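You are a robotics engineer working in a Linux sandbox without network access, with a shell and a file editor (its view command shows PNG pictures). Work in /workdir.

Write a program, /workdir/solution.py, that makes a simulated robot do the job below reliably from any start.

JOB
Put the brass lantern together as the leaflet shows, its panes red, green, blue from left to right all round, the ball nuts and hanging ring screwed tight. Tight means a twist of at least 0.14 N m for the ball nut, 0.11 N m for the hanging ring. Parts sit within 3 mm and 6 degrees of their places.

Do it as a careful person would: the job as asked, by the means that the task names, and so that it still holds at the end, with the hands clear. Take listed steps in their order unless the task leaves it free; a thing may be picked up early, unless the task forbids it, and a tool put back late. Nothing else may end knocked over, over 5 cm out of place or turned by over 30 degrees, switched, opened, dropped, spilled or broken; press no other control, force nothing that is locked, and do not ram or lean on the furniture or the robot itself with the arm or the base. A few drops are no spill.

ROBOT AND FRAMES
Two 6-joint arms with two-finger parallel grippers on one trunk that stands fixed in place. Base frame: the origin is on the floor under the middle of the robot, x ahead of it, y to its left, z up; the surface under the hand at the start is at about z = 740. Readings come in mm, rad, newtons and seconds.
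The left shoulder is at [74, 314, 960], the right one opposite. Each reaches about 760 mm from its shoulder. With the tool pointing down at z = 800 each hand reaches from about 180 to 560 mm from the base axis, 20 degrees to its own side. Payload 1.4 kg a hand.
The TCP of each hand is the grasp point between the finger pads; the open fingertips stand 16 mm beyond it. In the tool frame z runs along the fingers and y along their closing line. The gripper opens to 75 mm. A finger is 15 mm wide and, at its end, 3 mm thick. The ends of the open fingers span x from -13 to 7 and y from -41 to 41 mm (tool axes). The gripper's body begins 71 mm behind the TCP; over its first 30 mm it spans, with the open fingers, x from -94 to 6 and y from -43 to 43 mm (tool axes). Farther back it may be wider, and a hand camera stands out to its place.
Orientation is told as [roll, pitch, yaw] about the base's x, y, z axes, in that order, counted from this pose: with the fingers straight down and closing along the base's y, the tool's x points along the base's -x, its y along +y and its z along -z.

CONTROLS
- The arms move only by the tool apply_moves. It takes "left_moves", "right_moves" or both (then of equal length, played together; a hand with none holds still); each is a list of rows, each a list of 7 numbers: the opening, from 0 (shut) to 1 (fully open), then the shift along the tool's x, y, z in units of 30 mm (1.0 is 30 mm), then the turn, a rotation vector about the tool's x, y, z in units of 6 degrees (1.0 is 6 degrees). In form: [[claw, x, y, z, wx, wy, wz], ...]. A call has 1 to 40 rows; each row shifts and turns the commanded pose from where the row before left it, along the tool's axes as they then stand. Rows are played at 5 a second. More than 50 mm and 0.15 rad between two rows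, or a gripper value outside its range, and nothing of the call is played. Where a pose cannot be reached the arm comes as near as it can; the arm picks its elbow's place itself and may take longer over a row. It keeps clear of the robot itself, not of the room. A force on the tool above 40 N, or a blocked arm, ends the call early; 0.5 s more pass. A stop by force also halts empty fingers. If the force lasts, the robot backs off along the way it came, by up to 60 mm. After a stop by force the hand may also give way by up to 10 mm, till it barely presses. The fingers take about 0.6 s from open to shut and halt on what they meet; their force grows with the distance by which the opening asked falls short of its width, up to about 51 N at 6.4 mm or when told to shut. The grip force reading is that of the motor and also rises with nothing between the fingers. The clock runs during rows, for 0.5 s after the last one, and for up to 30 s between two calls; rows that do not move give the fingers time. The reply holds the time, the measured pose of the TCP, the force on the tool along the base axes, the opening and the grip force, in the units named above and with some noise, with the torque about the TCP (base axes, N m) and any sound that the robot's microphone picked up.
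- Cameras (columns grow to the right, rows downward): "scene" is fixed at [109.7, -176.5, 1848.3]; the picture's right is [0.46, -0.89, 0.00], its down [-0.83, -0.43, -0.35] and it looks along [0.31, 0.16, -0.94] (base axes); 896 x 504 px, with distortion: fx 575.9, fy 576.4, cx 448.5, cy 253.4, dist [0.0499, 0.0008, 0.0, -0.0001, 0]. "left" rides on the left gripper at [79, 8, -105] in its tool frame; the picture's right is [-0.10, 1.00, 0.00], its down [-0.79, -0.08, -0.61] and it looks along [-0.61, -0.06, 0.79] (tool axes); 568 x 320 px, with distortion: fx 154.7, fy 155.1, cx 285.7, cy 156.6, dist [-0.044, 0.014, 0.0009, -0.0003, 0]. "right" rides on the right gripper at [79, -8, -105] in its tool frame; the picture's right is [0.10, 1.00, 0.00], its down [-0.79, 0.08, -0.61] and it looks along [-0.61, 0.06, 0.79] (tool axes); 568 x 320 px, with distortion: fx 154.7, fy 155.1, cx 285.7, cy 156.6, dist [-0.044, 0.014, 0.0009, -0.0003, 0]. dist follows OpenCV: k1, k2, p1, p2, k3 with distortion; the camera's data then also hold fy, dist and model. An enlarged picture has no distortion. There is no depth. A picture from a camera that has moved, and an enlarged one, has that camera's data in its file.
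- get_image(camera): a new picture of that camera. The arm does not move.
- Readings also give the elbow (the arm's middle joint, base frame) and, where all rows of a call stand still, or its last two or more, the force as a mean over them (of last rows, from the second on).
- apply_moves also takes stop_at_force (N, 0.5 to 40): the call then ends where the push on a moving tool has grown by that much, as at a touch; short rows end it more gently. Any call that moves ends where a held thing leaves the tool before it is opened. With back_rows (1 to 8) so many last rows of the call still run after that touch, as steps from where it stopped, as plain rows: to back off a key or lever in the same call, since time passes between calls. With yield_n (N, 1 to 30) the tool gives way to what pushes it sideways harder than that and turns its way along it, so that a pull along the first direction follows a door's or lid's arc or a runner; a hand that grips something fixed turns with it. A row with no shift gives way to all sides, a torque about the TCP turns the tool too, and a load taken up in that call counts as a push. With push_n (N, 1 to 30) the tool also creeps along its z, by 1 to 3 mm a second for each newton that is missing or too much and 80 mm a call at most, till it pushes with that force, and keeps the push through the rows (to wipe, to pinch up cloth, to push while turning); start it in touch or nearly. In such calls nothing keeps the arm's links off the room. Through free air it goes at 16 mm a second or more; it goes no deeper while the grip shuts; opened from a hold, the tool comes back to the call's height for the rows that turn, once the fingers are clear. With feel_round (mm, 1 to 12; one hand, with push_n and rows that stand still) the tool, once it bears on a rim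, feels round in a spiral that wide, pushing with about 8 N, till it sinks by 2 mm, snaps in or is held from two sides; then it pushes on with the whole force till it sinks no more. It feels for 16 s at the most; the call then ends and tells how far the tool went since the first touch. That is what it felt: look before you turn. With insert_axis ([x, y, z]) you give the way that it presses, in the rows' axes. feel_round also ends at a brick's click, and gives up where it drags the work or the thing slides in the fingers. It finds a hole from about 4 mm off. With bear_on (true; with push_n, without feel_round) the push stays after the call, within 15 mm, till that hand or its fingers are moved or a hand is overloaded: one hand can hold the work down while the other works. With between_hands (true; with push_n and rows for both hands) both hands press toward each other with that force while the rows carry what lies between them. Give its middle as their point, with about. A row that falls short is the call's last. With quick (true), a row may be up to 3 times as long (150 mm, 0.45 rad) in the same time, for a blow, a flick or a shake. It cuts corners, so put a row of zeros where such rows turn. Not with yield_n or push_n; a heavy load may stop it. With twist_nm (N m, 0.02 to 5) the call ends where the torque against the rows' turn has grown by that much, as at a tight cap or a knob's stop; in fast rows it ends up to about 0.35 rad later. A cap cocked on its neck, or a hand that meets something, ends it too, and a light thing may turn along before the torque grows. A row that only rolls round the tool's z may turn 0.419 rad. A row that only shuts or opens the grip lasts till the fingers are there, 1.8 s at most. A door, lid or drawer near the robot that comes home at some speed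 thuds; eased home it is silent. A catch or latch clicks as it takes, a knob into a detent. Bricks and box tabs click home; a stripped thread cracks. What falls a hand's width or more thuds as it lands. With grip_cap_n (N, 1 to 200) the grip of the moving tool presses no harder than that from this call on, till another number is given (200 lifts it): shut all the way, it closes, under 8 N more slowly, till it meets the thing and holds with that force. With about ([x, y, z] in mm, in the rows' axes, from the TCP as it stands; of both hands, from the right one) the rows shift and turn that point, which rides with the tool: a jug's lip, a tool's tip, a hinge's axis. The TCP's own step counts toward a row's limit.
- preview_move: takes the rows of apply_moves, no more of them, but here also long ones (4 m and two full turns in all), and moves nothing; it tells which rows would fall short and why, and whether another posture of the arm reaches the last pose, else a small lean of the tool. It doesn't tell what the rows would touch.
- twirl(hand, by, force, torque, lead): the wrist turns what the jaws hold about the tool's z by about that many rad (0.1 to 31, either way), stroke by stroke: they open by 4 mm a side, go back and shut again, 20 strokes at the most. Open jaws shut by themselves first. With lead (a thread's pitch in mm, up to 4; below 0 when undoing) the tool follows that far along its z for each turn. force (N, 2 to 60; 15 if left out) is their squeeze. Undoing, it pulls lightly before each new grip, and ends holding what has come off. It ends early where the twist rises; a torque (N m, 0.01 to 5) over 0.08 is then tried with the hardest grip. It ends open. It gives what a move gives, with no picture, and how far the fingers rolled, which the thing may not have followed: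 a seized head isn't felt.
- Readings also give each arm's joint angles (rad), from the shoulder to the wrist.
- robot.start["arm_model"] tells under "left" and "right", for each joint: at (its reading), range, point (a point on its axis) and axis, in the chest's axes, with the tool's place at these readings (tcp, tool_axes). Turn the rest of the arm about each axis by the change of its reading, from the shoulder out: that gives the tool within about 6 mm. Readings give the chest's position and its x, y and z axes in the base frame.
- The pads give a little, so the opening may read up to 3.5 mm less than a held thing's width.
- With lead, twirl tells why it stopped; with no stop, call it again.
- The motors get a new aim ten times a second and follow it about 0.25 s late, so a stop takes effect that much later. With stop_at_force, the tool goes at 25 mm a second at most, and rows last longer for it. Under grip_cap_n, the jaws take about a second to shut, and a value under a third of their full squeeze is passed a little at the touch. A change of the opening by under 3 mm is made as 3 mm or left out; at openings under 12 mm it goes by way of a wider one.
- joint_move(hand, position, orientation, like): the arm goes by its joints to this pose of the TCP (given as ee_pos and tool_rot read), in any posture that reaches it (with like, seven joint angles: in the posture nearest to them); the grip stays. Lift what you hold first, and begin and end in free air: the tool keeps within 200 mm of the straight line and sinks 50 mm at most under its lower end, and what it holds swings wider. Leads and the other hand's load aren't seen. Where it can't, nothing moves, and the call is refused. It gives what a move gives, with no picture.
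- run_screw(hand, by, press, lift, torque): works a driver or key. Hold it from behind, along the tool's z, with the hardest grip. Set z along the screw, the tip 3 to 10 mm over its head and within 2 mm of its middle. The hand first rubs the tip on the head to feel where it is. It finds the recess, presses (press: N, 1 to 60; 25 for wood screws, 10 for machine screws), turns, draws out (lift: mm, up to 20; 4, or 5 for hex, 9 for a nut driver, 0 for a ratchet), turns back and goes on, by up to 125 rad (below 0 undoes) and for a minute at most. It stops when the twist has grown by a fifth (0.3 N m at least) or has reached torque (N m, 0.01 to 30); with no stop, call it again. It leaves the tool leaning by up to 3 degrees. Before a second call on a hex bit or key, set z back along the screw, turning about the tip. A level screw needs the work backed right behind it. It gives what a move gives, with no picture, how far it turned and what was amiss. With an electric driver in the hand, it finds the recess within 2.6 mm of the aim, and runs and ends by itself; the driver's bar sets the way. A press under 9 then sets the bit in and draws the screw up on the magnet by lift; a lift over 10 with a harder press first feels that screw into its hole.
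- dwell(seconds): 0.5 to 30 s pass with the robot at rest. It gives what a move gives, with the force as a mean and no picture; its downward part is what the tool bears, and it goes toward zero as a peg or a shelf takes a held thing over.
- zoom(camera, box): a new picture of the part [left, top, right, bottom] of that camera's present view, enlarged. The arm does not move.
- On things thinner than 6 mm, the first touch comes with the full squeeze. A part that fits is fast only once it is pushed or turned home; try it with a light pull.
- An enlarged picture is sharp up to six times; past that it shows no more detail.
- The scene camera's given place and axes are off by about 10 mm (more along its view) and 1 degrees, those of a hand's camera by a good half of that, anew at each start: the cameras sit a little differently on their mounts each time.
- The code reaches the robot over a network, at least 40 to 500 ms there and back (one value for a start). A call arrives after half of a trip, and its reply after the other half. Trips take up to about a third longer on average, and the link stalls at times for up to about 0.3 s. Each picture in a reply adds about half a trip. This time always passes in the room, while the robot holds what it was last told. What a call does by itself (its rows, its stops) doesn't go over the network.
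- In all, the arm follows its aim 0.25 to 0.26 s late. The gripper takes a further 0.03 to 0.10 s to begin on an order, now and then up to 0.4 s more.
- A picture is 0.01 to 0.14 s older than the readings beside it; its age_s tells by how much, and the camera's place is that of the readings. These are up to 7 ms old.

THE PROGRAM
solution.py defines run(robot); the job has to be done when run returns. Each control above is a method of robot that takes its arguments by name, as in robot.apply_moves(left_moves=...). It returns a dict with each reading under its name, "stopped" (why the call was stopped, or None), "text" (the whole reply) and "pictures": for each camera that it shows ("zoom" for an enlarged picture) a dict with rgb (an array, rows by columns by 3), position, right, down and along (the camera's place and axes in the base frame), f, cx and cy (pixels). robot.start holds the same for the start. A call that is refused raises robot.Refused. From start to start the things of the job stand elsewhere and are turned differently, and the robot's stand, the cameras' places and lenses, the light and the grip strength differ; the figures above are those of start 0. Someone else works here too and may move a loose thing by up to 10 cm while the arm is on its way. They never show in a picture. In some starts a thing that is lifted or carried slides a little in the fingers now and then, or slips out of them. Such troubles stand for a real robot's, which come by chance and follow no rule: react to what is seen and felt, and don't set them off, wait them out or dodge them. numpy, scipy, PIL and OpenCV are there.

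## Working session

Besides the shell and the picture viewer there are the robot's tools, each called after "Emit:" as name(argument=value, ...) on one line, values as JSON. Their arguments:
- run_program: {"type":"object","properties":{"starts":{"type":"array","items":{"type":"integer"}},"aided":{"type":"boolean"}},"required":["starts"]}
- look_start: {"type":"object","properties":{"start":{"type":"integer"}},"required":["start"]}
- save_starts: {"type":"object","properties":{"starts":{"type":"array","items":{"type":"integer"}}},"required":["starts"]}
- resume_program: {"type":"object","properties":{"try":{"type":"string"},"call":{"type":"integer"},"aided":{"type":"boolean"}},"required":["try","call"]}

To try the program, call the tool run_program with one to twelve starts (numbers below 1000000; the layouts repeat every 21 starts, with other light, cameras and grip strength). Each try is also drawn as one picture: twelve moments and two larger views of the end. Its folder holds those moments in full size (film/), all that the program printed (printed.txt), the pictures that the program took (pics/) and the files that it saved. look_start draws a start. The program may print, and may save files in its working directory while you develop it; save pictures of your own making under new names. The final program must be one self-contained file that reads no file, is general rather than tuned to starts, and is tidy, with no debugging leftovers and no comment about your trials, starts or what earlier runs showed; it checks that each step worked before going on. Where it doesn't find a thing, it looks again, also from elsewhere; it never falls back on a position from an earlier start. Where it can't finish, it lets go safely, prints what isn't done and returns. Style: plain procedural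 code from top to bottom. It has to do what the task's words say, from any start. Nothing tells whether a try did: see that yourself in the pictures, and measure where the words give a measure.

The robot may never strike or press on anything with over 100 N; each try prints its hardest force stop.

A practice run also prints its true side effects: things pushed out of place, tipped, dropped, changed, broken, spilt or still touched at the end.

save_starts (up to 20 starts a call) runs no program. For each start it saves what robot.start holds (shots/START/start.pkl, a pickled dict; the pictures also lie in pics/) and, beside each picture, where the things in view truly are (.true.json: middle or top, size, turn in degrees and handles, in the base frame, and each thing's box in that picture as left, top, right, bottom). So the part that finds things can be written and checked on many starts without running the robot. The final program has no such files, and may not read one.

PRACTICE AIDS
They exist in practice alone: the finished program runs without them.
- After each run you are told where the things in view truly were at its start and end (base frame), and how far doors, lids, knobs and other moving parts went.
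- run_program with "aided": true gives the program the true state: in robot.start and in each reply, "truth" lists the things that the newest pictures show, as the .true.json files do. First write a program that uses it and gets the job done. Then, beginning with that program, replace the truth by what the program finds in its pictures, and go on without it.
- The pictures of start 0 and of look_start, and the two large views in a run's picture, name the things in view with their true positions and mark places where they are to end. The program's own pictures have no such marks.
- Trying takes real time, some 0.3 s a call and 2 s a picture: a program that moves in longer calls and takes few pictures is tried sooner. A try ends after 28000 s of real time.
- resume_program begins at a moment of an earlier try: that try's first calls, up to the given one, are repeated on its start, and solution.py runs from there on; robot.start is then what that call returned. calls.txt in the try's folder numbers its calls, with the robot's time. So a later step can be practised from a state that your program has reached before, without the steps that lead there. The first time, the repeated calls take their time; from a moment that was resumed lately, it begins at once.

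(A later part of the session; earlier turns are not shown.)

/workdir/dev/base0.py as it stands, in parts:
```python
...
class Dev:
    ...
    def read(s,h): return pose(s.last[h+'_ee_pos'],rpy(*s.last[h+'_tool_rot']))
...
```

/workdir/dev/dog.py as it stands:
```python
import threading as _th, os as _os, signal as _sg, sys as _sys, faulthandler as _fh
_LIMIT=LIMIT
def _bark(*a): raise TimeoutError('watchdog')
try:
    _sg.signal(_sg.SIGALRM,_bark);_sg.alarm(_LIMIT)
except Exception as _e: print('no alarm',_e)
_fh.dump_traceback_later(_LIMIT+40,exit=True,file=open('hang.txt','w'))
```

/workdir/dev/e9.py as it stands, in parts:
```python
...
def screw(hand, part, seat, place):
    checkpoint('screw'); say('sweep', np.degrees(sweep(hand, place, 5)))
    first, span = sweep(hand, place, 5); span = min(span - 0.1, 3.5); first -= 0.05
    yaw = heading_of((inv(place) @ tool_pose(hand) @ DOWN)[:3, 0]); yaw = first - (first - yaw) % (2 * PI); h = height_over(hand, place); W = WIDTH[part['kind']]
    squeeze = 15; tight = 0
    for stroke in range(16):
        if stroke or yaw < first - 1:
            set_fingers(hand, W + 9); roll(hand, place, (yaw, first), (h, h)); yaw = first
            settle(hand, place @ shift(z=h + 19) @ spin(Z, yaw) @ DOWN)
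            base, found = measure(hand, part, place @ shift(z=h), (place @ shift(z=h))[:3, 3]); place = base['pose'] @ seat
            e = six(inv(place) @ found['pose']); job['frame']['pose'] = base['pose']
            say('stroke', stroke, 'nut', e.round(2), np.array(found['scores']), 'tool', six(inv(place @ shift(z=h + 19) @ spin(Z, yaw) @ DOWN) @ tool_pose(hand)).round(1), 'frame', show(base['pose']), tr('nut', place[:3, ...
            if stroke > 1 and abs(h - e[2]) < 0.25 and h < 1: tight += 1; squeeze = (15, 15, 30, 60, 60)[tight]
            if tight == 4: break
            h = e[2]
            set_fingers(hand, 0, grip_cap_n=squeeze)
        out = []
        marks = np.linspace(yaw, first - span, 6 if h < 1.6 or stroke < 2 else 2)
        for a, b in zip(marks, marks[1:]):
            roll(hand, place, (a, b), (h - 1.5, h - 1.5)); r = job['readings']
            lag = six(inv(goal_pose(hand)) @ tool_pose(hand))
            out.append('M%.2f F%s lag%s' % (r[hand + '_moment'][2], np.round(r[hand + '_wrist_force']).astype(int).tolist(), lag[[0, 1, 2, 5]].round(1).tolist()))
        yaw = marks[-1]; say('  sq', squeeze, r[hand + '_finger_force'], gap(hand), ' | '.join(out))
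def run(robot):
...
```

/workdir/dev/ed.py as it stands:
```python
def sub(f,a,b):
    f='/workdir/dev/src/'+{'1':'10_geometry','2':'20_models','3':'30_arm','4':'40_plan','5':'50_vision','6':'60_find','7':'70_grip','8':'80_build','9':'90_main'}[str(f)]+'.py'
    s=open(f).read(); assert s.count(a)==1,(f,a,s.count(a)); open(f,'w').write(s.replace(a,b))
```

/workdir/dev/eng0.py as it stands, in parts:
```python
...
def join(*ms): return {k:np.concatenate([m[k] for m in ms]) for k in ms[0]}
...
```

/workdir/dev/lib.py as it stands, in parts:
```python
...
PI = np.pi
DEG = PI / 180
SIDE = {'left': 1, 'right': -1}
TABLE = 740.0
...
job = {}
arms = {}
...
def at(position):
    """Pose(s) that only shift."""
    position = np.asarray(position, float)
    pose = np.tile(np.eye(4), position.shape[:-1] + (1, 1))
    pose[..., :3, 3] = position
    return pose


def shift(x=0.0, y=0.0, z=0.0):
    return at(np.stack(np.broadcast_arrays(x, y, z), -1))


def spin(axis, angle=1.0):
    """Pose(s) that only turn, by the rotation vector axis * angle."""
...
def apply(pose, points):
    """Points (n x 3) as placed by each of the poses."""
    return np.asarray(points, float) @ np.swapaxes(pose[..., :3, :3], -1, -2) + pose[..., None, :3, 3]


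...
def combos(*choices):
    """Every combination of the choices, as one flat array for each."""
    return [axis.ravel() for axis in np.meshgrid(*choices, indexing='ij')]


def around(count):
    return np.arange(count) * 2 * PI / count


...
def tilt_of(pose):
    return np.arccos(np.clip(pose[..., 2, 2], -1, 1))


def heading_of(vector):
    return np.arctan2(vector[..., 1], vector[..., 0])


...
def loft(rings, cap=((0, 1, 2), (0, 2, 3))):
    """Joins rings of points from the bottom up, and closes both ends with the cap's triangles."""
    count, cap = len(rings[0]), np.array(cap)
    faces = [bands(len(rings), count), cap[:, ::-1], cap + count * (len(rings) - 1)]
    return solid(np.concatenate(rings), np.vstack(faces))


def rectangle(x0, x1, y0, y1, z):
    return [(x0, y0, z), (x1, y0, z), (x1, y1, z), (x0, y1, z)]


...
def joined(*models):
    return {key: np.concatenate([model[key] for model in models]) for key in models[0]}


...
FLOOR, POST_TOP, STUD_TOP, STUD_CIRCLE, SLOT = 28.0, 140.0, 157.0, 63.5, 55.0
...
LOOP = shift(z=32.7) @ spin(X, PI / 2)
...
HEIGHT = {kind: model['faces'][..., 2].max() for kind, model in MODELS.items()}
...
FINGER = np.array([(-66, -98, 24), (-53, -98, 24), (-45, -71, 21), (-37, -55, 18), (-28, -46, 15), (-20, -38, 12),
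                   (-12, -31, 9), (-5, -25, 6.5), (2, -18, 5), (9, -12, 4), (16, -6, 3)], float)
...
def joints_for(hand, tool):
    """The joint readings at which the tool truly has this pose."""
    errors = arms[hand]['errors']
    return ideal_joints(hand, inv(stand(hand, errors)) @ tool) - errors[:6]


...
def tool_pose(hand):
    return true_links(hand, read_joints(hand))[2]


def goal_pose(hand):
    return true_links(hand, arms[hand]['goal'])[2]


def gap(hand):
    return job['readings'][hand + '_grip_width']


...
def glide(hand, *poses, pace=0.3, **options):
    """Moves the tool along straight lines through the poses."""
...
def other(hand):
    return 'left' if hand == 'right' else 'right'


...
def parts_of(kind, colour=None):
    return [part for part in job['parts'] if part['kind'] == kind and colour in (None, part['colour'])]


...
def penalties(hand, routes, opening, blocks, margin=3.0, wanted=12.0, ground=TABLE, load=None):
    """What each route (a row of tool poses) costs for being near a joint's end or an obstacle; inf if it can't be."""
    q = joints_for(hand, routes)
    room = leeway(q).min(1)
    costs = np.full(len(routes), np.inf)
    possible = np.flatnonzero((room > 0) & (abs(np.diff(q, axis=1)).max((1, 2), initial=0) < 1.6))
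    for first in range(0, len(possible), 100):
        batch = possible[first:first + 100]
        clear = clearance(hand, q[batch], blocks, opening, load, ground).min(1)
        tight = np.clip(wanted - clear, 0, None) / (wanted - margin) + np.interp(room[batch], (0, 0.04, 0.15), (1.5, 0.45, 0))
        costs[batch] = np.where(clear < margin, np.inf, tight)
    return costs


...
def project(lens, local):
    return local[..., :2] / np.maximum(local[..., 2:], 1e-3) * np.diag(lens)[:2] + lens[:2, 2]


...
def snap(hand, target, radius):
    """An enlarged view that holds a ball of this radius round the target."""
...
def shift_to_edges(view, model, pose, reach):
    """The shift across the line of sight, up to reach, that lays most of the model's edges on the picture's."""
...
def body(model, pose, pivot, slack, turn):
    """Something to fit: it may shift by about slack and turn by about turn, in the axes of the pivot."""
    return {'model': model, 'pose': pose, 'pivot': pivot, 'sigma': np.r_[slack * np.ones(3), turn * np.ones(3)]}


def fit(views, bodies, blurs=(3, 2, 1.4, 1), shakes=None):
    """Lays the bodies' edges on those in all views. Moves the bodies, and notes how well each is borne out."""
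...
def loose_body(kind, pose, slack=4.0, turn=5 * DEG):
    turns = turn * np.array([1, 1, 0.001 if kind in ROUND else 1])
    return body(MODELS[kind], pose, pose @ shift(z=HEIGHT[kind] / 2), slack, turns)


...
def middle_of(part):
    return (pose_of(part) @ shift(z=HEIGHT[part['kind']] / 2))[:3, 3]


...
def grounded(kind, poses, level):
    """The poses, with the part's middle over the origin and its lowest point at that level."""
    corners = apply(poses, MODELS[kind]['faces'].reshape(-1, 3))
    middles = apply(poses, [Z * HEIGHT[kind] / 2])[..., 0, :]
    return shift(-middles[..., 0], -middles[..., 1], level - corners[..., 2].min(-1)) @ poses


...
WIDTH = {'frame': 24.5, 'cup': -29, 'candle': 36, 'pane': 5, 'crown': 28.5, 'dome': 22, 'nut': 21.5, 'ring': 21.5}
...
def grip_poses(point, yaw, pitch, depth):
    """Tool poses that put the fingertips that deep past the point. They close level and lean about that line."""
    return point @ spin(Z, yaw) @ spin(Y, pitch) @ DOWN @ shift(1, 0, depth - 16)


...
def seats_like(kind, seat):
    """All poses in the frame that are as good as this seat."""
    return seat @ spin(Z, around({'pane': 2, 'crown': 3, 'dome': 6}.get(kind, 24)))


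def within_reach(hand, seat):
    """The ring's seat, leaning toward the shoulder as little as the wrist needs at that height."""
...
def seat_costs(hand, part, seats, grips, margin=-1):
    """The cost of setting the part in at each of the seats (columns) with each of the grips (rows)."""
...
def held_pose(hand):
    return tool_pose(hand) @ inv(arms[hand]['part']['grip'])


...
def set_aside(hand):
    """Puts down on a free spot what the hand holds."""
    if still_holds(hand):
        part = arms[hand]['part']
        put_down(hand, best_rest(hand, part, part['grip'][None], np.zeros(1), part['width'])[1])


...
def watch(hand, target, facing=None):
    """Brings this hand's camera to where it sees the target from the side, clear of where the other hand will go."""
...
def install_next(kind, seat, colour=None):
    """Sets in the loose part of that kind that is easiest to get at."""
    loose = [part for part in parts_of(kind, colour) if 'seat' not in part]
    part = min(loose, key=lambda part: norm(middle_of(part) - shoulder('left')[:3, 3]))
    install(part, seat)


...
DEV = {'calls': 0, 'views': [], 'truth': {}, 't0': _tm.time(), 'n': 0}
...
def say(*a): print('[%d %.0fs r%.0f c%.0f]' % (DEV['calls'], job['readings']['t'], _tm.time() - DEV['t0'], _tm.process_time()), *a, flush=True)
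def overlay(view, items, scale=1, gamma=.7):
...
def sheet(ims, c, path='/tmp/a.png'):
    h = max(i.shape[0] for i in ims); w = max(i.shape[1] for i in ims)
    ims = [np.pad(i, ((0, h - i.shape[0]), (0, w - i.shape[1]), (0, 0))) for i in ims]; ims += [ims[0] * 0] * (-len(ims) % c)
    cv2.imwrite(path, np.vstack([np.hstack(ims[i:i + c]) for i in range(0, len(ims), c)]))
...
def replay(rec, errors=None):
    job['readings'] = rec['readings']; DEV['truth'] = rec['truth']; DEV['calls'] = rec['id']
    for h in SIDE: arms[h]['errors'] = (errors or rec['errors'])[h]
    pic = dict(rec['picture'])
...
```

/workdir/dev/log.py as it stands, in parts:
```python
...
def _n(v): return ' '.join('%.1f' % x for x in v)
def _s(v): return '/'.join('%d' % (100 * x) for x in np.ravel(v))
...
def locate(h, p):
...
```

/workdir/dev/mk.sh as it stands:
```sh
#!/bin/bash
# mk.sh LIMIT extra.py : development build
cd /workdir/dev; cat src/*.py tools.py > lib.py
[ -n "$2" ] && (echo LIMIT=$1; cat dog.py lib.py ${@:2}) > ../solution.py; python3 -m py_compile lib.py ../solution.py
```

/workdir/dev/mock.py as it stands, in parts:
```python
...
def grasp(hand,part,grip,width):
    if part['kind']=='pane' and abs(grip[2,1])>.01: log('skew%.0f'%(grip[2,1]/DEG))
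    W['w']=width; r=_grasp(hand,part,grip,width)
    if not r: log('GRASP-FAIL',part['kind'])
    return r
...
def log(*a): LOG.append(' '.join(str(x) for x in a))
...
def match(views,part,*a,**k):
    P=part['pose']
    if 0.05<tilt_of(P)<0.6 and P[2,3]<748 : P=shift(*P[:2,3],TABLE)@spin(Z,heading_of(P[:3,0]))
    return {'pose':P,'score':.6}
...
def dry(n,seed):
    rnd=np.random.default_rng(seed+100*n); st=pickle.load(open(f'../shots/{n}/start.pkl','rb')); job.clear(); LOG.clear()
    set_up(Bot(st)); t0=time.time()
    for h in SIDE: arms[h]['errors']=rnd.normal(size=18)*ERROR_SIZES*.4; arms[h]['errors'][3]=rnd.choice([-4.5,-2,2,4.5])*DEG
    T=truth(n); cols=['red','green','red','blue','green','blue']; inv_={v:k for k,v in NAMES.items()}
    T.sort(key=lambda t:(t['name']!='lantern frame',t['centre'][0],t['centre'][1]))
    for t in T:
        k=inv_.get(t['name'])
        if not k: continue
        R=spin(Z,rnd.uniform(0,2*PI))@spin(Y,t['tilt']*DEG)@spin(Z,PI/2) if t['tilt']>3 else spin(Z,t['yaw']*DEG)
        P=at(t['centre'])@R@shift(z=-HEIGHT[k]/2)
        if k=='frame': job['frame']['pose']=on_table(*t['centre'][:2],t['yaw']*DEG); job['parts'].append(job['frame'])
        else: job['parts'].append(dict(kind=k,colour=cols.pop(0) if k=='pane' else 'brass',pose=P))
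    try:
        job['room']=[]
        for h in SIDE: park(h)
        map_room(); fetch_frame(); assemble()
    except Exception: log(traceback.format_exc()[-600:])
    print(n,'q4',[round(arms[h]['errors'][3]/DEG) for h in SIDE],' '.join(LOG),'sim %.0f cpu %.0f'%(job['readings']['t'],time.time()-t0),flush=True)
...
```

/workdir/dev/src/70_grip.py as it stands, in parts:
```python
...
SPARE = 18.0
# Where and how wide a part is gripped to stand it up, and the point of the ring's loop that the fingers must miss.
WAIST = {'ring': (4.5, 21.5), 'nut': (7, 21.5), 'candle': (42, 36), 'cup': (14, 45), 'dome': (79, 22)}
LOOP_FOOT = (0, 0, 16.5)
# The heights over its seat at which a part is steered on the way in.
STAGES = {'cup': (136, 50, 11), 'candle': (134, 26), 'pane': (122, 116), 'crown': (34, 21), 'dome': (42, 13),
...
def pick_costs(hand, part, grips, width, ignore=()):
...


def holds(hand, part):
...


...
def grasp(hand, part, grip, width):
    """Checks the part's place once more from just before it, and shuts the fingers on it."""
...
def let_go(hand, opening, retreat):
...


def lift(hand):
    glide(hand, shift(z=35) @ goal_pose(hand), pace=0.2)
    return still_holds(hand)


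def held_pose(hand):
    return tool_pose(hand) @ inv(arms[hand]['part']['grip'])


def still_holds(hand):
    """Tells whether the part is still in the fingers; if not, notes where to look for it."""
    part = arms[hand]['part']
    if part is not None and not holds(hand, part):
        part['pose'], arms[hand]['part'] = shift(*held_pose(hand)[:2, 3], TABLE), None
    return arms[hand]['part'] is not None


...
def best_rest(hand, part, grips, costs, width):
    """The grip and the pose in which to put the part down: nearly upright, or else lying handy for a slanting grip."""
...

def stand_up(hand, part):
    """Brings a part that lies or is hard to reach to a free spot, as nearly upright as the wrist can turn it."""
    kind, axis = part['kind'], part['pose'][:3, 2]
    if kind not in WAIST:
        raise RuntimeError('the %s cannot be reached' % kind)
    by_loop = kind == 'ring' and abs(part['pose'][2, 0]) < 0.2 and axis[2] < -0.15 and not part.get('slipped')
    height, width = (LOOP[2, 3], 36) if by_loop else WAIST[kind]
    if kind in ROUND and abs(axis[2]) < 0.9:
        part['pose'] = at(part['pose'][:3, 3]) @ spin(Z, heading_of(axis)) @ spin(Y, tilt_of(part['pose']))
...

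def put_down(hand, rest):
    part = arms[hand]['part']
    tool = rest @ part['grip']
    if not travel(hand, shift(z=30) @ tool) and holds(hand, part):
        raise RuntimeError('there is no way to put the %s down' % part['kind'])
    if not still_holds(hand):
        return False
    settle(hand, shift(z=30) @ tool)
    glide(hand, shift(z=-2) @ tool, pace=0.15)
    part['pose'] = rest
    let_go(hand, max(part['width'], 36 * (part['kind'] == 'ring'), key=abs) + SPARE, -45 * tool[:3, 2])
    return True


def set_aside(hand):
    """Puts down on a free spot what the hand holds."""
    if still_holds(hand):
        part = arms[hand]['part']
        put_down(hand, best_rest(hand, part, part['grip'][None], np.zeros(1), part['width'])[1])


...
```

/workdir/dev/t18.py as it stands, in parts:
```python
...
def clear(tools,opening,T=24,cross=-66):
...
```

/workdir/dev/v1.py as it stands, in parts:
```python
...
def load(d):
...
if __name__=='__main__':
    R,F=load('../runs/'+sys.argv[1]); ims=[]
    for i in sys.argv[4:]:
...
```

View /tmp/a.png

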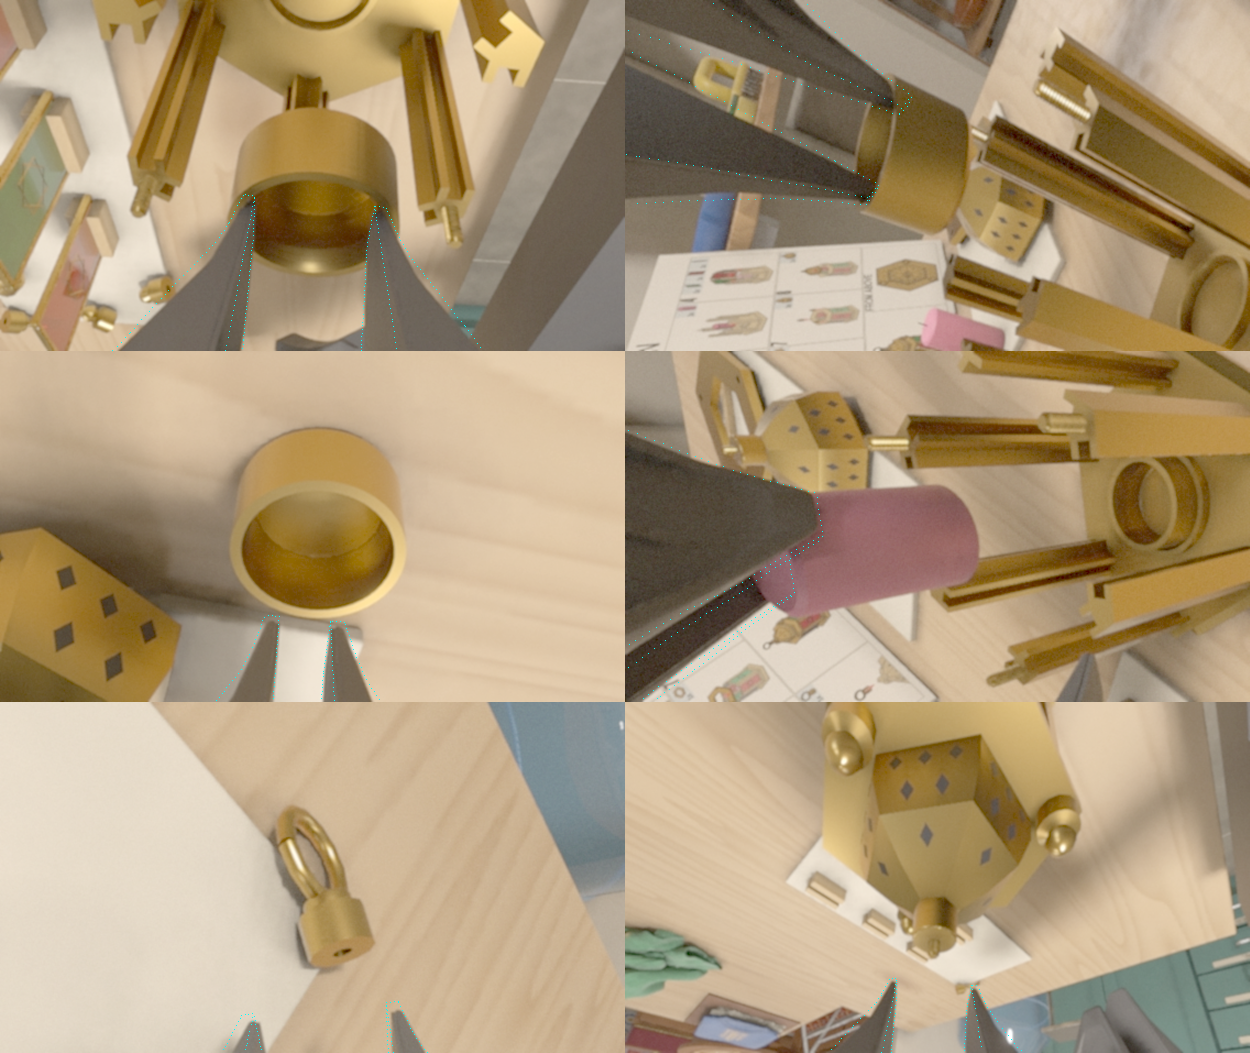

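```bash
cd /workdir/dev; cat > t29.py <<'E'
from v1 import *
TIP=np.array([(-12,-31,8.3),(-5,-24,6.2),(2,-17,4.6),(9,-10,3.5),(16,-4,2.6)])
def fingers(g): return joined(*[loft([rectangle(x,7.5,*sorted((s*g/2,s*(g/2+t))),z) for z,x,t in TIP]) for s in (1,-1)])
def trim(m):
    k=m['edges'][...,2].max(1)>-12
    return {a:b if a=='faces' else b[k] for a,b in m.items()}
ims=[]
for d in sys.argv[1:]:
    R,F=load('../runs/'+d)
    for h in SIDE:
        out=[]
        for i,r in R.items():
            if r['hand']!=h or i<60 or r['readings'][h+'_finger_force']>1 or len(out)>7: continue
            v=replay(r); v['blinds']=v['blinds'][:0]; T=tool_pose(h); m=trim(fingers(gap(h)+.5))
            px=project(v['lens'],apply(inv(v['camera'])@T,[(7,s*gap(h)/2,-4) for s in (1,-1)]))
            if (px<10).any() or (px>np.array(v['tints'].shape[1::-1])-5).any() or v['lens'][0,0]<250: continue
            b=body(m,at(shift_to_edges(v,m,T,7))@T,T,4.,1e-5); fit([v],[b],shakes=[.01])
            e=(inv(T)@b['pose'])[:3,3]
            if b['score']>.4:
                out.append(np.r_[e,gap(h),b['score']*100])
                if len(out)==3: ims.append(overlay(v,[(m,b['pose'])],1.1,.5)[130:])
        print(d,h,arms[h]['errors'][12:15].round(1)); print(np.array(out).round(1).T)
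sheet(ims,2)
E
rm -f /tmp/a.png; python3 t29.py 015_start24 015_start2 014_start0 010_start3 010_start5
```

```text
015_start24 left [ 3.2  2.4 -1.5]
[[-2.7 -1.3 -1.5 -1.6 -1.2 -1.3 -1.  -1.3]
 [ 1.4  0.9  1.   0.7  0.8  1.   1.1  0.9]
 [ 3.6 -3.1 -0.5 -2.5 -3.6 -2.1 -3.1 -2.5]
 [43.  43.  43.  42.  42.  42.  42.  42. ]
 [48.7 54.4 51.5 60.1 56.7 54.2 57.1 60. ]]
015_start24 right [ 0.6  1.5 -3.4]
[[-0.6  0.  -0.3 -0.3 -0.5  0.6 -1.1 -1.3]
 [ 0.1  0.2  0.2  0.1 -0.  -0.   0.2  0.2]
 [-2.6 -2.  -2.8 -2.7 -2.6 -3.4 -0.4 -0.2]
 [42.6 42.6 42.6 42.6 42.6 10.5 31.5 31.5]
 [59.3 57.  59.  60.2 62.  60.3 56.  56.1]]
015_start2 left [ 2.8 -3.5  2.8]
[[-1.  -1.  -1.  -1.  -0.9 -1.  -1.  -1. ]
 [ 0.2  0.2  0.2  0.1  0.3  0.2  0.2  0.2]
 [-1.1 -1.1 -1.  -1.  -1.1 -1.4 -0.6 -1.2]
 [75.  75.  75.  75.  75.  75.  75.  75. ]
 [59.8 61.5 57.3 54.9 64.  63.3 54.8 57.2]]
015_start2 right [ 2.8 -4.2  7.7]
[[-1.1 -1.  -1.1 -0.4 -1.3 -1.4 -1.4 -2.5]
 [ 0.3  0.4  0.3  0.1  0.6  0.6  0.5  0.7]
 [-1.5 -1.7 -1.9 -2.2 -0.8 -1.7 -1.   0.4]
 [75.  75.  75.  43.  42.5 42.5 42.5 10.5]
 [57.4 58.1 58.7 55.8 61.9 61.7 59.6 56.7]]
014_start0 left [1.1 2.7 1.6]
[[-1.9 -1.9 -1.9 -1.9 -1.8 -1.1 -2.2 -2.4]
 [-0.1 -0.1 -0.1 -0.1 -0.   0.  -0.  -0.1]
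 [ 0.   0.1  0.   0.1  0.1 -1.3  0.5  0.3]
 [74.9 74.9 74.9 74.9 74.9 42.9 42.2 42.2]
 [57.8 50.9 58.  55.7 60.5 55.1 59.4 55.6]]
014_start0 right [ 1.4  1.5 -0.2]
[[-0.5 -1.6 -1.5 -1.4 -1.5 -1.5 -1.6 -1. ]
 [-0.2 -0.   0.  -0.1  0.  -0.   0.  -0. ]
 [-3.1 -1.4 -1.7 -1.8 -2.  -1.7 -1.4 -1.3]
 [42.9 42.6 42.6 42.6 42.6 42.6 42.6 42.6]
 [54.2 58.3 60.8 60.4 61.9 59.5 58.8 54.6]]
010_start3 left [3.1 1.3 3.5]
[[-0.7 -1.4 -1.9 -2.  -2.  -1.9 -1.7 -1.8]
 [ 0.5  0.4  0.6  0.7  0.5  0.5  0.6  0.6]
 [-1.8 -0.3 -0.8 -0.6 -1.1 -0.9 -0.5 -0.5]
 [43.  42.2 42.2 42.2 42.2 42.2 39.1 40. ]
 [56.4 58.8 53.8 62.9 62.7 62.1 50.5 49.6]]
010_start3 right [-0.2  6.3  3.1]
[[-1.  -0.9 -1.  -0.8 -0.9 -1.  -0.9 -1. ]
 [-0.3 -0.2 -0.2 -0.3 -0.2 -0.2 -0.4 -0.2]
 [-1.5 -0.9 -1.7 -2.4 -1.8 -1.5 -1.6 -2.4]
 [42.2 42.2 42.2 42.2 42.2 42.2 42.2 42.2]
 [53.9 48.3 57.7 60.  55.2 53.8 54.1 62.5]]
010_start5 left [ 0.2 -3.5 -2.7]
[[-1.4 -0.6 -1.5 -1.3 -1.6 -1.4 -1.2 -1.2]
 [-0.4 -0.3 -0.3 -0.3 -0.2 -0.1 -0.3 -0.2]
 [-0.5 -2.  -1.  -0.9 -1.8 -1.7 -2.8 -2.9]
 [42.9 42.9 42.2 42.2 42.2 42.2 42.2 42.2]
 [58.3 56.8 61.9 57.5 64.7 59.7 63.5 64. ]]
010_start5 right [-3.9  0.1 -6.2]
[[-1.3  0.1 -0.6 -0.6 -0.7 -0.5 -0.5 -0.8]
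 [ 0.4  0.3  0.5  0.6  0.4  0.5  0.4  0.3]
 [-1.7 -4.  -3.7 -3.2 -3.4 -4.1 -3.9 -3.6]
 [42.6 42.6 42.2 42.2 42.2 42.2 42.2 42.2]
 [50.3 58.1 59.1 59.3 56.1 58.7 62.1 62.9]]
```

View /tmp/a.png

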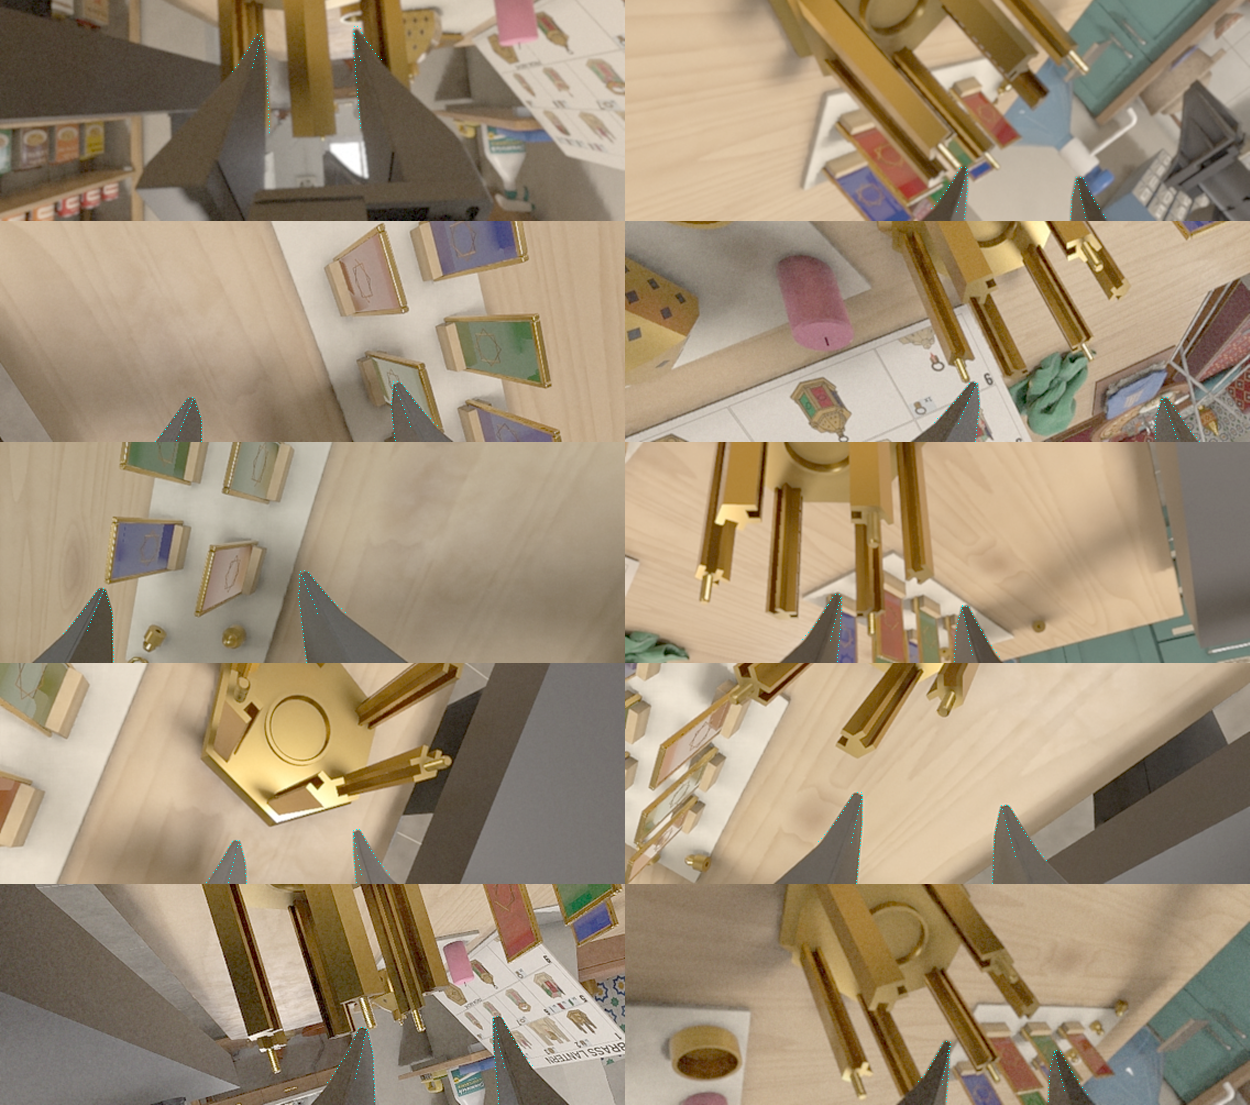

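```bash
cd /workdir/dev; cat > t30.py <<'E'
from t18 import *
import itertools
hs=np.array([0,2,4,6,12,20,30,45,60.])
for depth,g in ((3,31.5),(5,30.5),(7,29.5),(9,28.5),(11,27.5)):
    res=[]
    for y,p in itertools.product((0,30,60,90),np.arange(-.6,.3,.05)):
        c=clear(shift(z=FLOOR+hs)@grip_poses(shift(z=24),y*DEG,p,depth)@shift(-2),g); res.append((c[2:].min(),y,p,c.min(1).round(1),''.join('fbmrc'[k] for k in c.argmin(1))))
    res.sort(key=lambda r:-r[0]); print('depth',depth)
    for r in res[:4]: print('  %.1f y%d p%.2f'%r[:3],r[3],r[4])
hs=np.arange(0,40,2.)
for name,mk,g in (('wall',lambda y,p:spin(Z,y*DEG)@grip_poses(shift(0,21.1,24),0,p,7),6),('outer',lambda y,p:grip_poses(shift(z=24),y*DEG,p,7),48)):
    res=[]
    for y,p in itertools.product(range(0,120,5),np.arange(-1.2,1.2,.05)):
        c=clear(shift(z=FLOOR+np.r_[hs,50,60,80])@mk(y,p),g).min(1); bad=np.flatnonzero(c<1.5); res.append((np.r_[hs,50,60,80,99][bad.max()+1] if len(bad) else 0,y,round(p,2)))
    print(name,sorted(res)[:6])
E
python3 t30.py
```

```text
depth 3
  3.1 y60 p-0.25 [ 1.6  3.1  3.1  3.1  3.2  6.1  9.6 14.8 21.5] bffffffff
  3.0 y60 p-0.20 [-0.2  1.   3.   3.1  3.1  5.2  8.9 14.  20.3] bbbffffff
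  0.7 y60 p-0.15 [-0.2 -0.2  0.7  2.7  3.1  3.7  8.1 13.3 19.2] bbbbfffff
  0.6 y60 p-0.30 [-0.2  0.   0.6  1.2  2.5  4.9  7.6 14.3 20.9] bbbbbffff
depth 5
  3.0 y60 p-0.25 [-0.2  1.6  3.   3.   3.3  5.8  9.4 14.5 20.9] bbfffffff
  1.0 y60 p-0.20 [-0.2 -0.2  1.   3.   3.   4.9  8.6 13.8 19.8] bbbbfffff
  0.6 y60 p-0.30 [-0.2  0.   0.6  1.2  2.5  5.2  7.7 14.2 20.8] bbbbbffff
  -0.2 y60 p-0.15 [-2.1 -0.2 -0.2  0.7  3.   3.   7.8 13.  18.8] bbbbfffff
depth 7
  1.5 y60 p-0.25 [-0.2 -0.2  1.5  2.5  2.5  5.6  9.2 14.3 20.3] bbbffffff
  0.6 y60 p-0.30 [-0.2  0.   0.6  1.2  2.5  4.8  7.9 14.  20.6] bbbbbbfff
  -0.2 y60 p-0.20 [-0.7 -0.2 -0.2  1.   2.5  3.4  8.4 13.5 19.3] bbbbfffff
  -0.2 y60 p-0.15 [-4.1 -2.1 -0.2 -0.2  2.5  2.5  6.5 12.8 18.4] bbbbfffff
depth 9
  0.6 y60 p-0.30 [-0.2  0.   0.6  1.2  2.5  4.7  8.2 13.9 20.5] bbbbbbfff
  -0.2 y60 p-0.25 [-0.2 -0.2 -0.2  1.4  2.   5.2  8.9 14.  19.9] bbbbfffff
  -0.2 y60 p-0.20 [-2.7 -0.8 -0.2 -0.2  2.   2.   7.9 13.3 18.9] bbbbfffff
  -0.2 y0 p-0.50 [-0.2 -0.2 -0.2 -0.2 -0.2 -0.2  4.6  7.2 14.4] bbbbbbfff
depth 11
  0.2 y60 p-0.30 [-0.2 -0.2  0.2  1.2  1.5  4.7  8.5 13.7 20.4] bbbbfbfff
  -0.2 y60 p-0.25 [-1.1 -0.2 -0.2 -0.2  1.5  3.1  8.7 13.8 19.4] bbbbfffff
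  -0.2 y0 p-0.50 [-0.2 -0.2 -0.2 -0.2 -0.2 -0.2  3.6  7.  14.3] bbbbbbbff
  -0.2 y0 p-0.45 [-0.2 -0.2 -0.2 -0.2 -0.2 -0.2  4.1  7.9 15.7] bbbbbbbff
wall [(np.float64(18.0), 85, np.float64(-0.45)), (np.float64(20.0), 75, np.float64(-0.5)), (np.float64(20.0), 80, np.float64(-0.5)), (np.float64(20.0), 90, np.float64(-0.45)), (np.float64(20.0), 95, np.float64(-0.4)), (np.float64(22.0), 80, np.float64(-0.45))]
outer [(np.float64(20.0), 25, np.float64(-0.4)), (np.float64(20.0), 30, np.float64(-0.45)), (np.float64(20.0), 90, np.float64(-0.45)), (np.float64(20.0), 95, np.float64(-0.4)), (np.float64(22.0), 30, np.float64(-0.4)), (np.float64(22.0), 90, np.float64(-0.4))]
```

```bash
cd /workdir/dev; rm -rf src_015; cp -r src src_015; cat > /tmp/ed1.py <<'E'
from ed import sub
s=open('src/70_grip.py').read()
a=s.index('def stand_up'); b=s.index('def put_down')
s=s[:a]+'''def turning_grips(part, by_loop):
    """The ways to take a part from above to stand it up, and its width there."""
    height, width = (LOOP[2, 3], 36) if by_loop else WAIST[part['kind']]
    yaws = [-PI / 2, PI / 2] if by_loop else heading_of(part['pose'][2]) + around(24)
    grips = grip_poses(shift(z=height), *combos(yaws, np.arange(-2.5, 2.51, 0.1)), 4)
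    tools = part['pose'] @ grips
    usable = (tools[:, 2, 2] < -0.5) & (abs(tools[:, 2, 1]) < (0.2 if by_loop else 0.6))
    if part['kind'] == 'ring' and not by_loop:
        x, y, z = apply(inv(grips) @ LOOP, spin(Z, around(24))[:, :3, 0] * 16.3).T
        usable &= ~((abs(y) > 7.5) & (z < 19) & (x < 10) & (x > np.interp(z, FINGER[:, 0], FINGER[:, 1]) - 3)).any(0)
    return grips[usable], width


def stand_up(hand, part):
    """Brings a part that lies or is hard to reach to a free spot, as nearly upright as the wrist can turn it."""
    flat_ring = part['kind'] == 'ring' and part['pose'][2, 2] < -0.15 and not part.get('slipped')
    small = [each for each in job['parts'] if each['kind'] in ('nut', 'ring') and 'seat' not in each]
    for by_loop, brushed in [(True, ())] * int(flat_ring) + [(False, ()), (False, small)] * (part['kind'] in WAIST):
        grips, width = turning_grips(part, by_loop)
        costs = pick_costs(hand, part, grips, width, brushed) + 6 * abs((part['pose'] @ grips)[:, 2, 1])
        grips, costs = grips[costs < np.inf], costs[costs < np.inf]
        if len(grips):
            best = np.union1d(np.argsort(costs + 4 * grips[:, 2, 2])[:24], np.argsort(costs)[:8])
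            grip, rest = best_rest(hand, part, grips[best], costs[best], width)
            done = grasp(hand, part, grip, width) and lift(hand) and put_down(hand, rest)
            part['slipped'] = by_loop and not done
            return
    raise RuntimeError('the %s cannot be reached' % part['kind'])


'''+s[b:]
open('src/70_grip.py','w').write(s)
sub(7,"""# Where and how wide a part is gripped to stand it up, and the point of the ring's loop that the fingers must miss.
""","""# Where and how wide a part is gripped to stand it up.
""")
sub(7,"LOOP_FOOT = (0, 0, 16.5)\n","")
sub(7,'''def lift(hand):
    glide(hand, shift(z=35) @ goal_pose(hand), pace=0.2)
    return still_holds(hand)
''','''def lift(hand):
    """Lifts the part. If it slides so far that the grip changes, it is set back."""
    part, tool = arms[hand]['part'], goal_pose(hand)
    glide(hand, shift(z=35) @ tool, pace=0.2)
    if holds(hand, part):
        return True
    if gap(hand) > 0.8:
        glide(hand, shift(z=6) @ tool, pace=0.15)
    let_go(hand, part['width'] + SPARE, 40 * Z)
    return False
''')
sub(7,'''    """Tells whether the part is still in the fingers; if not, notes where to look for it."""
    part = arms[hand]['part']
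    if part is not None and not holds(hand, part):''','''    """Tells whether the part may still be in the fingers; if not, notes where to look for it."""
    part = arms[hand]['part']
    if part is not None and gap(hand) <= 0.8:''')
sub(8,'''            if still_holds(hand):
                if attempt:''','''            if still_holds(hand) and holds(hand, part):
                if attempt:''')
sub(4,"abs(np.diff(q, axis=1)).max((1, 2), initial=0) < 1.6","abs(np.diff(q, axis=1)).max((1, 2), initial=0) < 1.6") if 0 else None
m=open('mock.py').read()
m=m.replace("""        P=at(t['centre'])@R@shift(z=-HEIGHT[k]/2)
""","""        P=at(t['centre'])@R@shift(z=-HEIGHT[k]/2)
        if k=='ring' and t['tilt']>3 and seed%2: P=P@spin(Z,rnd.uniform(-.6,.6))
""")
m=m.replace("""    if 0.05<tilt_of(P)<0.6 and""","""    if part['kind']=='ring' and P[0,3]<480 and tilt_of(P)>1 and P[2,3]<770: P=shift(*middle_of(part)[:2])@grounded('ring',spin(Z,heading_of(P[:3,2]))@spin(Y,103*DEG)@spin(Z,PI/2),TABLE)
    if 0.05<tilt_of(P)<0.6 and""")
m=m.replace("W['w']=width; r=","W['w']=width; part['kind']=='ring' and log('w%d/%.0f'%(width,abs((part['pose']@grip)[2,1])/DEG)); r=")
open('mock.py','w').write(m)
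E
python3 /tmp/ed1.py 2>&1 || PYTHONPATH=. python3 /tmp/ed1.py; bash mk.sh; (ONLY=ring timeout 500 python3 mock.py 1 $(seq 0 19) > /tmp/m1.txt &  ONLY=ring timeout 500 python3 mock.py 2 $(seq 0 19) > /tmp/m2.txt; wait); cat /tmp/m1.txt /tmp/m2.txt | sed 's/pull \[[^]]*\]//g'
```

```text
Traceback (most recent call last):
  File "/tmp/ed1.py", line 1, in <module>
    from ed import sub
ModuleNotFoundError: No module named 'ed'
0 q4 [4, -4]   |ri w21/0 up18 w21/0 sim 201 cpu 10
1 q4 [-2, 2]   |ri w21/0 up18 w21/0 sim 202 cpu 11
2 q4 [4, -4]   |ri w36/3 up100 w36/0 up9 w21/0 sim 231 cpu 11
3 q4 [2, -4]   |ri w21/0 up100 w36/0 up9 w21/0 sim 227 cpu 14
4 q4 [-2, -4]   |ri w21/0 up18 w21/0 sim 203 cpu 11
5 q4 [2, 2]   |ri w21/0 sim 171 cpu 6
6 q4 [4, -2]   |ri w36/2 up9 w21/0 sim 200 cpu 10
7 q4 [2, -4]  |ri w21/0 sim 152 cpu 4
8 q4 [-4, -2]   |ri w36/10 up100 w36/0 up18 w21/0 sim 227 cpu 11
9 q4 [2, -2]   |ri w36/2 up18 w21/0 sim 200 cpu 10
10 q4 [-2, -4]   |ri w21/14 up18 w21/0 sim 201 cpu 11
11 q4 [-2, 4]   |ri w21/0 up100 w36/0 up9 w21/0 sim 225 cpu 12
12 q4 [-4, -4]   |ri w21/0 up100 w36/0 up9 w21/0 sim 228 cpu 14
13 q4 [2, -4]   |ri w21/0 up100 w36/0 up18 w21/0 sim 224 cpu 13
14 q4 [-2, 4]   |ri w21/0 up100 w36/0 up9 w21/0 sim 227 cpu 12
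15 q4 [2, 4]   |ri w21/0 up100 w36/0 up9 w21/0 sim 234 cpu 13
16 q4 [4, 2]   |ri w21/0 up100 w36/0 up9 w21/0 sim 228 cpu 13
17 q4 [2, 4]   |ri w21/0 up18 w21/0 sim 207 cpu 12
18 q4 [4, 2]   |ri w21/14 up18 w21/0 sim 201 cpu 11
19 q4 [-4, 2]   |ri w21/0 sim 175 cpu 3
0 q4 [-2, -2]   |ri w21/0 up18 w21/0 sim 199 cpu 10
1 q4 [2, 2]   |ri w21/0 up18 w21/0 sim 202 cpu 11
2 q4 [-2, 4]   |ri w36/0 up9 w21/0 sim 199 cpu 10
3 q4 [-2, 4]   |ri w36/0 up100 w36/0 up9 w21/0 sim 230 cpu 11
4 q4 [2, 2]   |ri w36/0 up100 w36/0 up9 w21/0 sim 231 cpu 11
5 q4 [4, 4]   |ri w21/0 sim 174 cpu 7
6 q4 [-4, -2]   |ri w36/0 up100 w36/0 up9 w21/0 sim 228 cpu 11
7 q4 [2, -4]  |ri w21/0 sim 152 cpu 3
8 q4 [-4, 2]   |ri w36/0 up18 w21/0 sim 201 cpu 9
9 q4 [-2, -2]   |ri w36/0 up9 w21/0 sim 202 cpu 10
10 q4 [4, -4]   |ri w36/0 up9 w21/0 sim 202 cpu 10
11 q4 [-4, 2]   |ri w21/0 up100 w36/0 up9 w21/0 sim 226 cpu 13
12 q4 [-4, -2]   |ri w36/0 up100 w36/0 up9 w21/0 sim 230 cpu 12
13 q4 [-4, -2]   |ri w36/0 up100 w36/0 up18 w21/0 sim 226 cpu 11
14 q4 [-4, 2]   |ri w21/0 up100 w36/0 up9 w21/0 sim 230 cpu 13
15 q4 [2, -4]   |ri w36/0 up18 w21/0 sim 200 cpu 11
16 q4 [4, 2]   |ri w21/15 up100 w36/0 up9 w21/0 sim 232 cpu 13
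17 q4 [-2, -2]   |ri w21/0 up100 w36/0 up9 w21/0 sim 230 cpu 14
18 q4 [2, 2]   |ri w36/0 up100 w36/0 up9 w21/0 sim 237 cpu 12
19 q4 [2, -4]   |ri w21/0 sim 174 cpu 7
```

```bash
cd /workdir/dev; cat > e11.py <<'E'
_grips_on = grips_on; DEV['cup'] = (9, -1)
def grips_on(kind):
    if kind != 'cup': return _grips_on(kind)
    yaw = around(24); return grip_poses(shift(z=24), yaw, -0.25, DEV['cup'][0]) @ shift(DEV['cup'][1]), 0 * yaw
def in_hand(hand, part):
    T = held_pose(hand); c = (T @ shift(z=12))[:3, 3]
    views = [snap(e, c, 45) for e in (hand, other(hand))]
    b = loose_body('cup', T, 4., 6 * DEG); fit(views, [b], (8, 6, 4, 3, 2, 1.4, 1, 1), [.01, 2.])
    P = inv(tool_pose(hand)) @ b['pose'] @ shift(z=24)
    return 'gap %.1f rim %s pitch %.1f roll %.1f sc %s' % (gap(hand), _n(P[:3, 3]), np.degrees(np.arcsin(P[0, 2])), np.degrees(np.arcsin(P[1, 2])), _s(b['scores']))
def cup_trials(variants):
    part = parts_of('cup')[0]; hand = 'right'; _holds = holds
    for depth, xoff, cmd in variants:
        DEV['cup'] = depth, xoff; WIDTH['cup'] = 8 - cmd
        locate(hand, part); grips, own = grips_on('cup'); costs = pick_costs(hand, part, grips, -29)
        costs += seat_costs(hand, part, seats_like('cup', shift(z=FLOOR)), grips).min(1)
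        globals()['holds'] = lambda h, p: True
        ok = grasp(hand, part, grips[costs.argmin()], 8 - cmd); globals()['holds'] = _holds
        if not ok: continue
        tool = goal_pose(hand); out = ['z-lag %.1f gap %.1f' % (tool_pose(hand)[2, 3] - (part['pose'] @ part['grip'])[2, 3], gap(hand))]
        glide(hand, shift(z=22) @ tool, pace=.2)
        watch('left', held_pose(hand)[:3, 3]); out.append(in_hand(hand, part))
        glide(hand, shift(0, 0, 45) @ tool, shift(0, 0, 22) @ tool, shift(-12, 0, 22) @ tool, shift(z=22) @ tool, pace=.9); out.append('then %.1f' % gap(hand))
        glide(hand, shift(z=2) @ tool, pace=.15); let_go(hand, 11, 45 * Z)
        say('CUP', depth, xoff, cmd, ' | '.join(out))
    WIDTH['cup'] = -29; DEV['cup'] = (9, -1)
def assemble():
    V = [(6, 1, 37), (9, -1, 37), (12, -1, 37), (12, -1, 32), (15, -1, 34), (9, -1, 34)]
    try:
        cup_trials([V[(DEV['start'] + k) % 6] for k in range(4)]); install_next('cup', shift(z=FLOOR))
    except RuntimeError as e: say('cup trouble', e); set_aside('right')
    install_next('crown', shift(z=POST_TOP)); install_next('dome', shift(z=POST_TOP))
    install_next('ring', within_reach('left', shift(z=POST_TOP + 86)))
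E
bash mk.sh 2700 log.py e11.py; ONLY=ring /usr/bin/time -v python3 mock.py 1 3 2>&1 | grep -i "maximum res\|ri"
```

```text
(no output)
```

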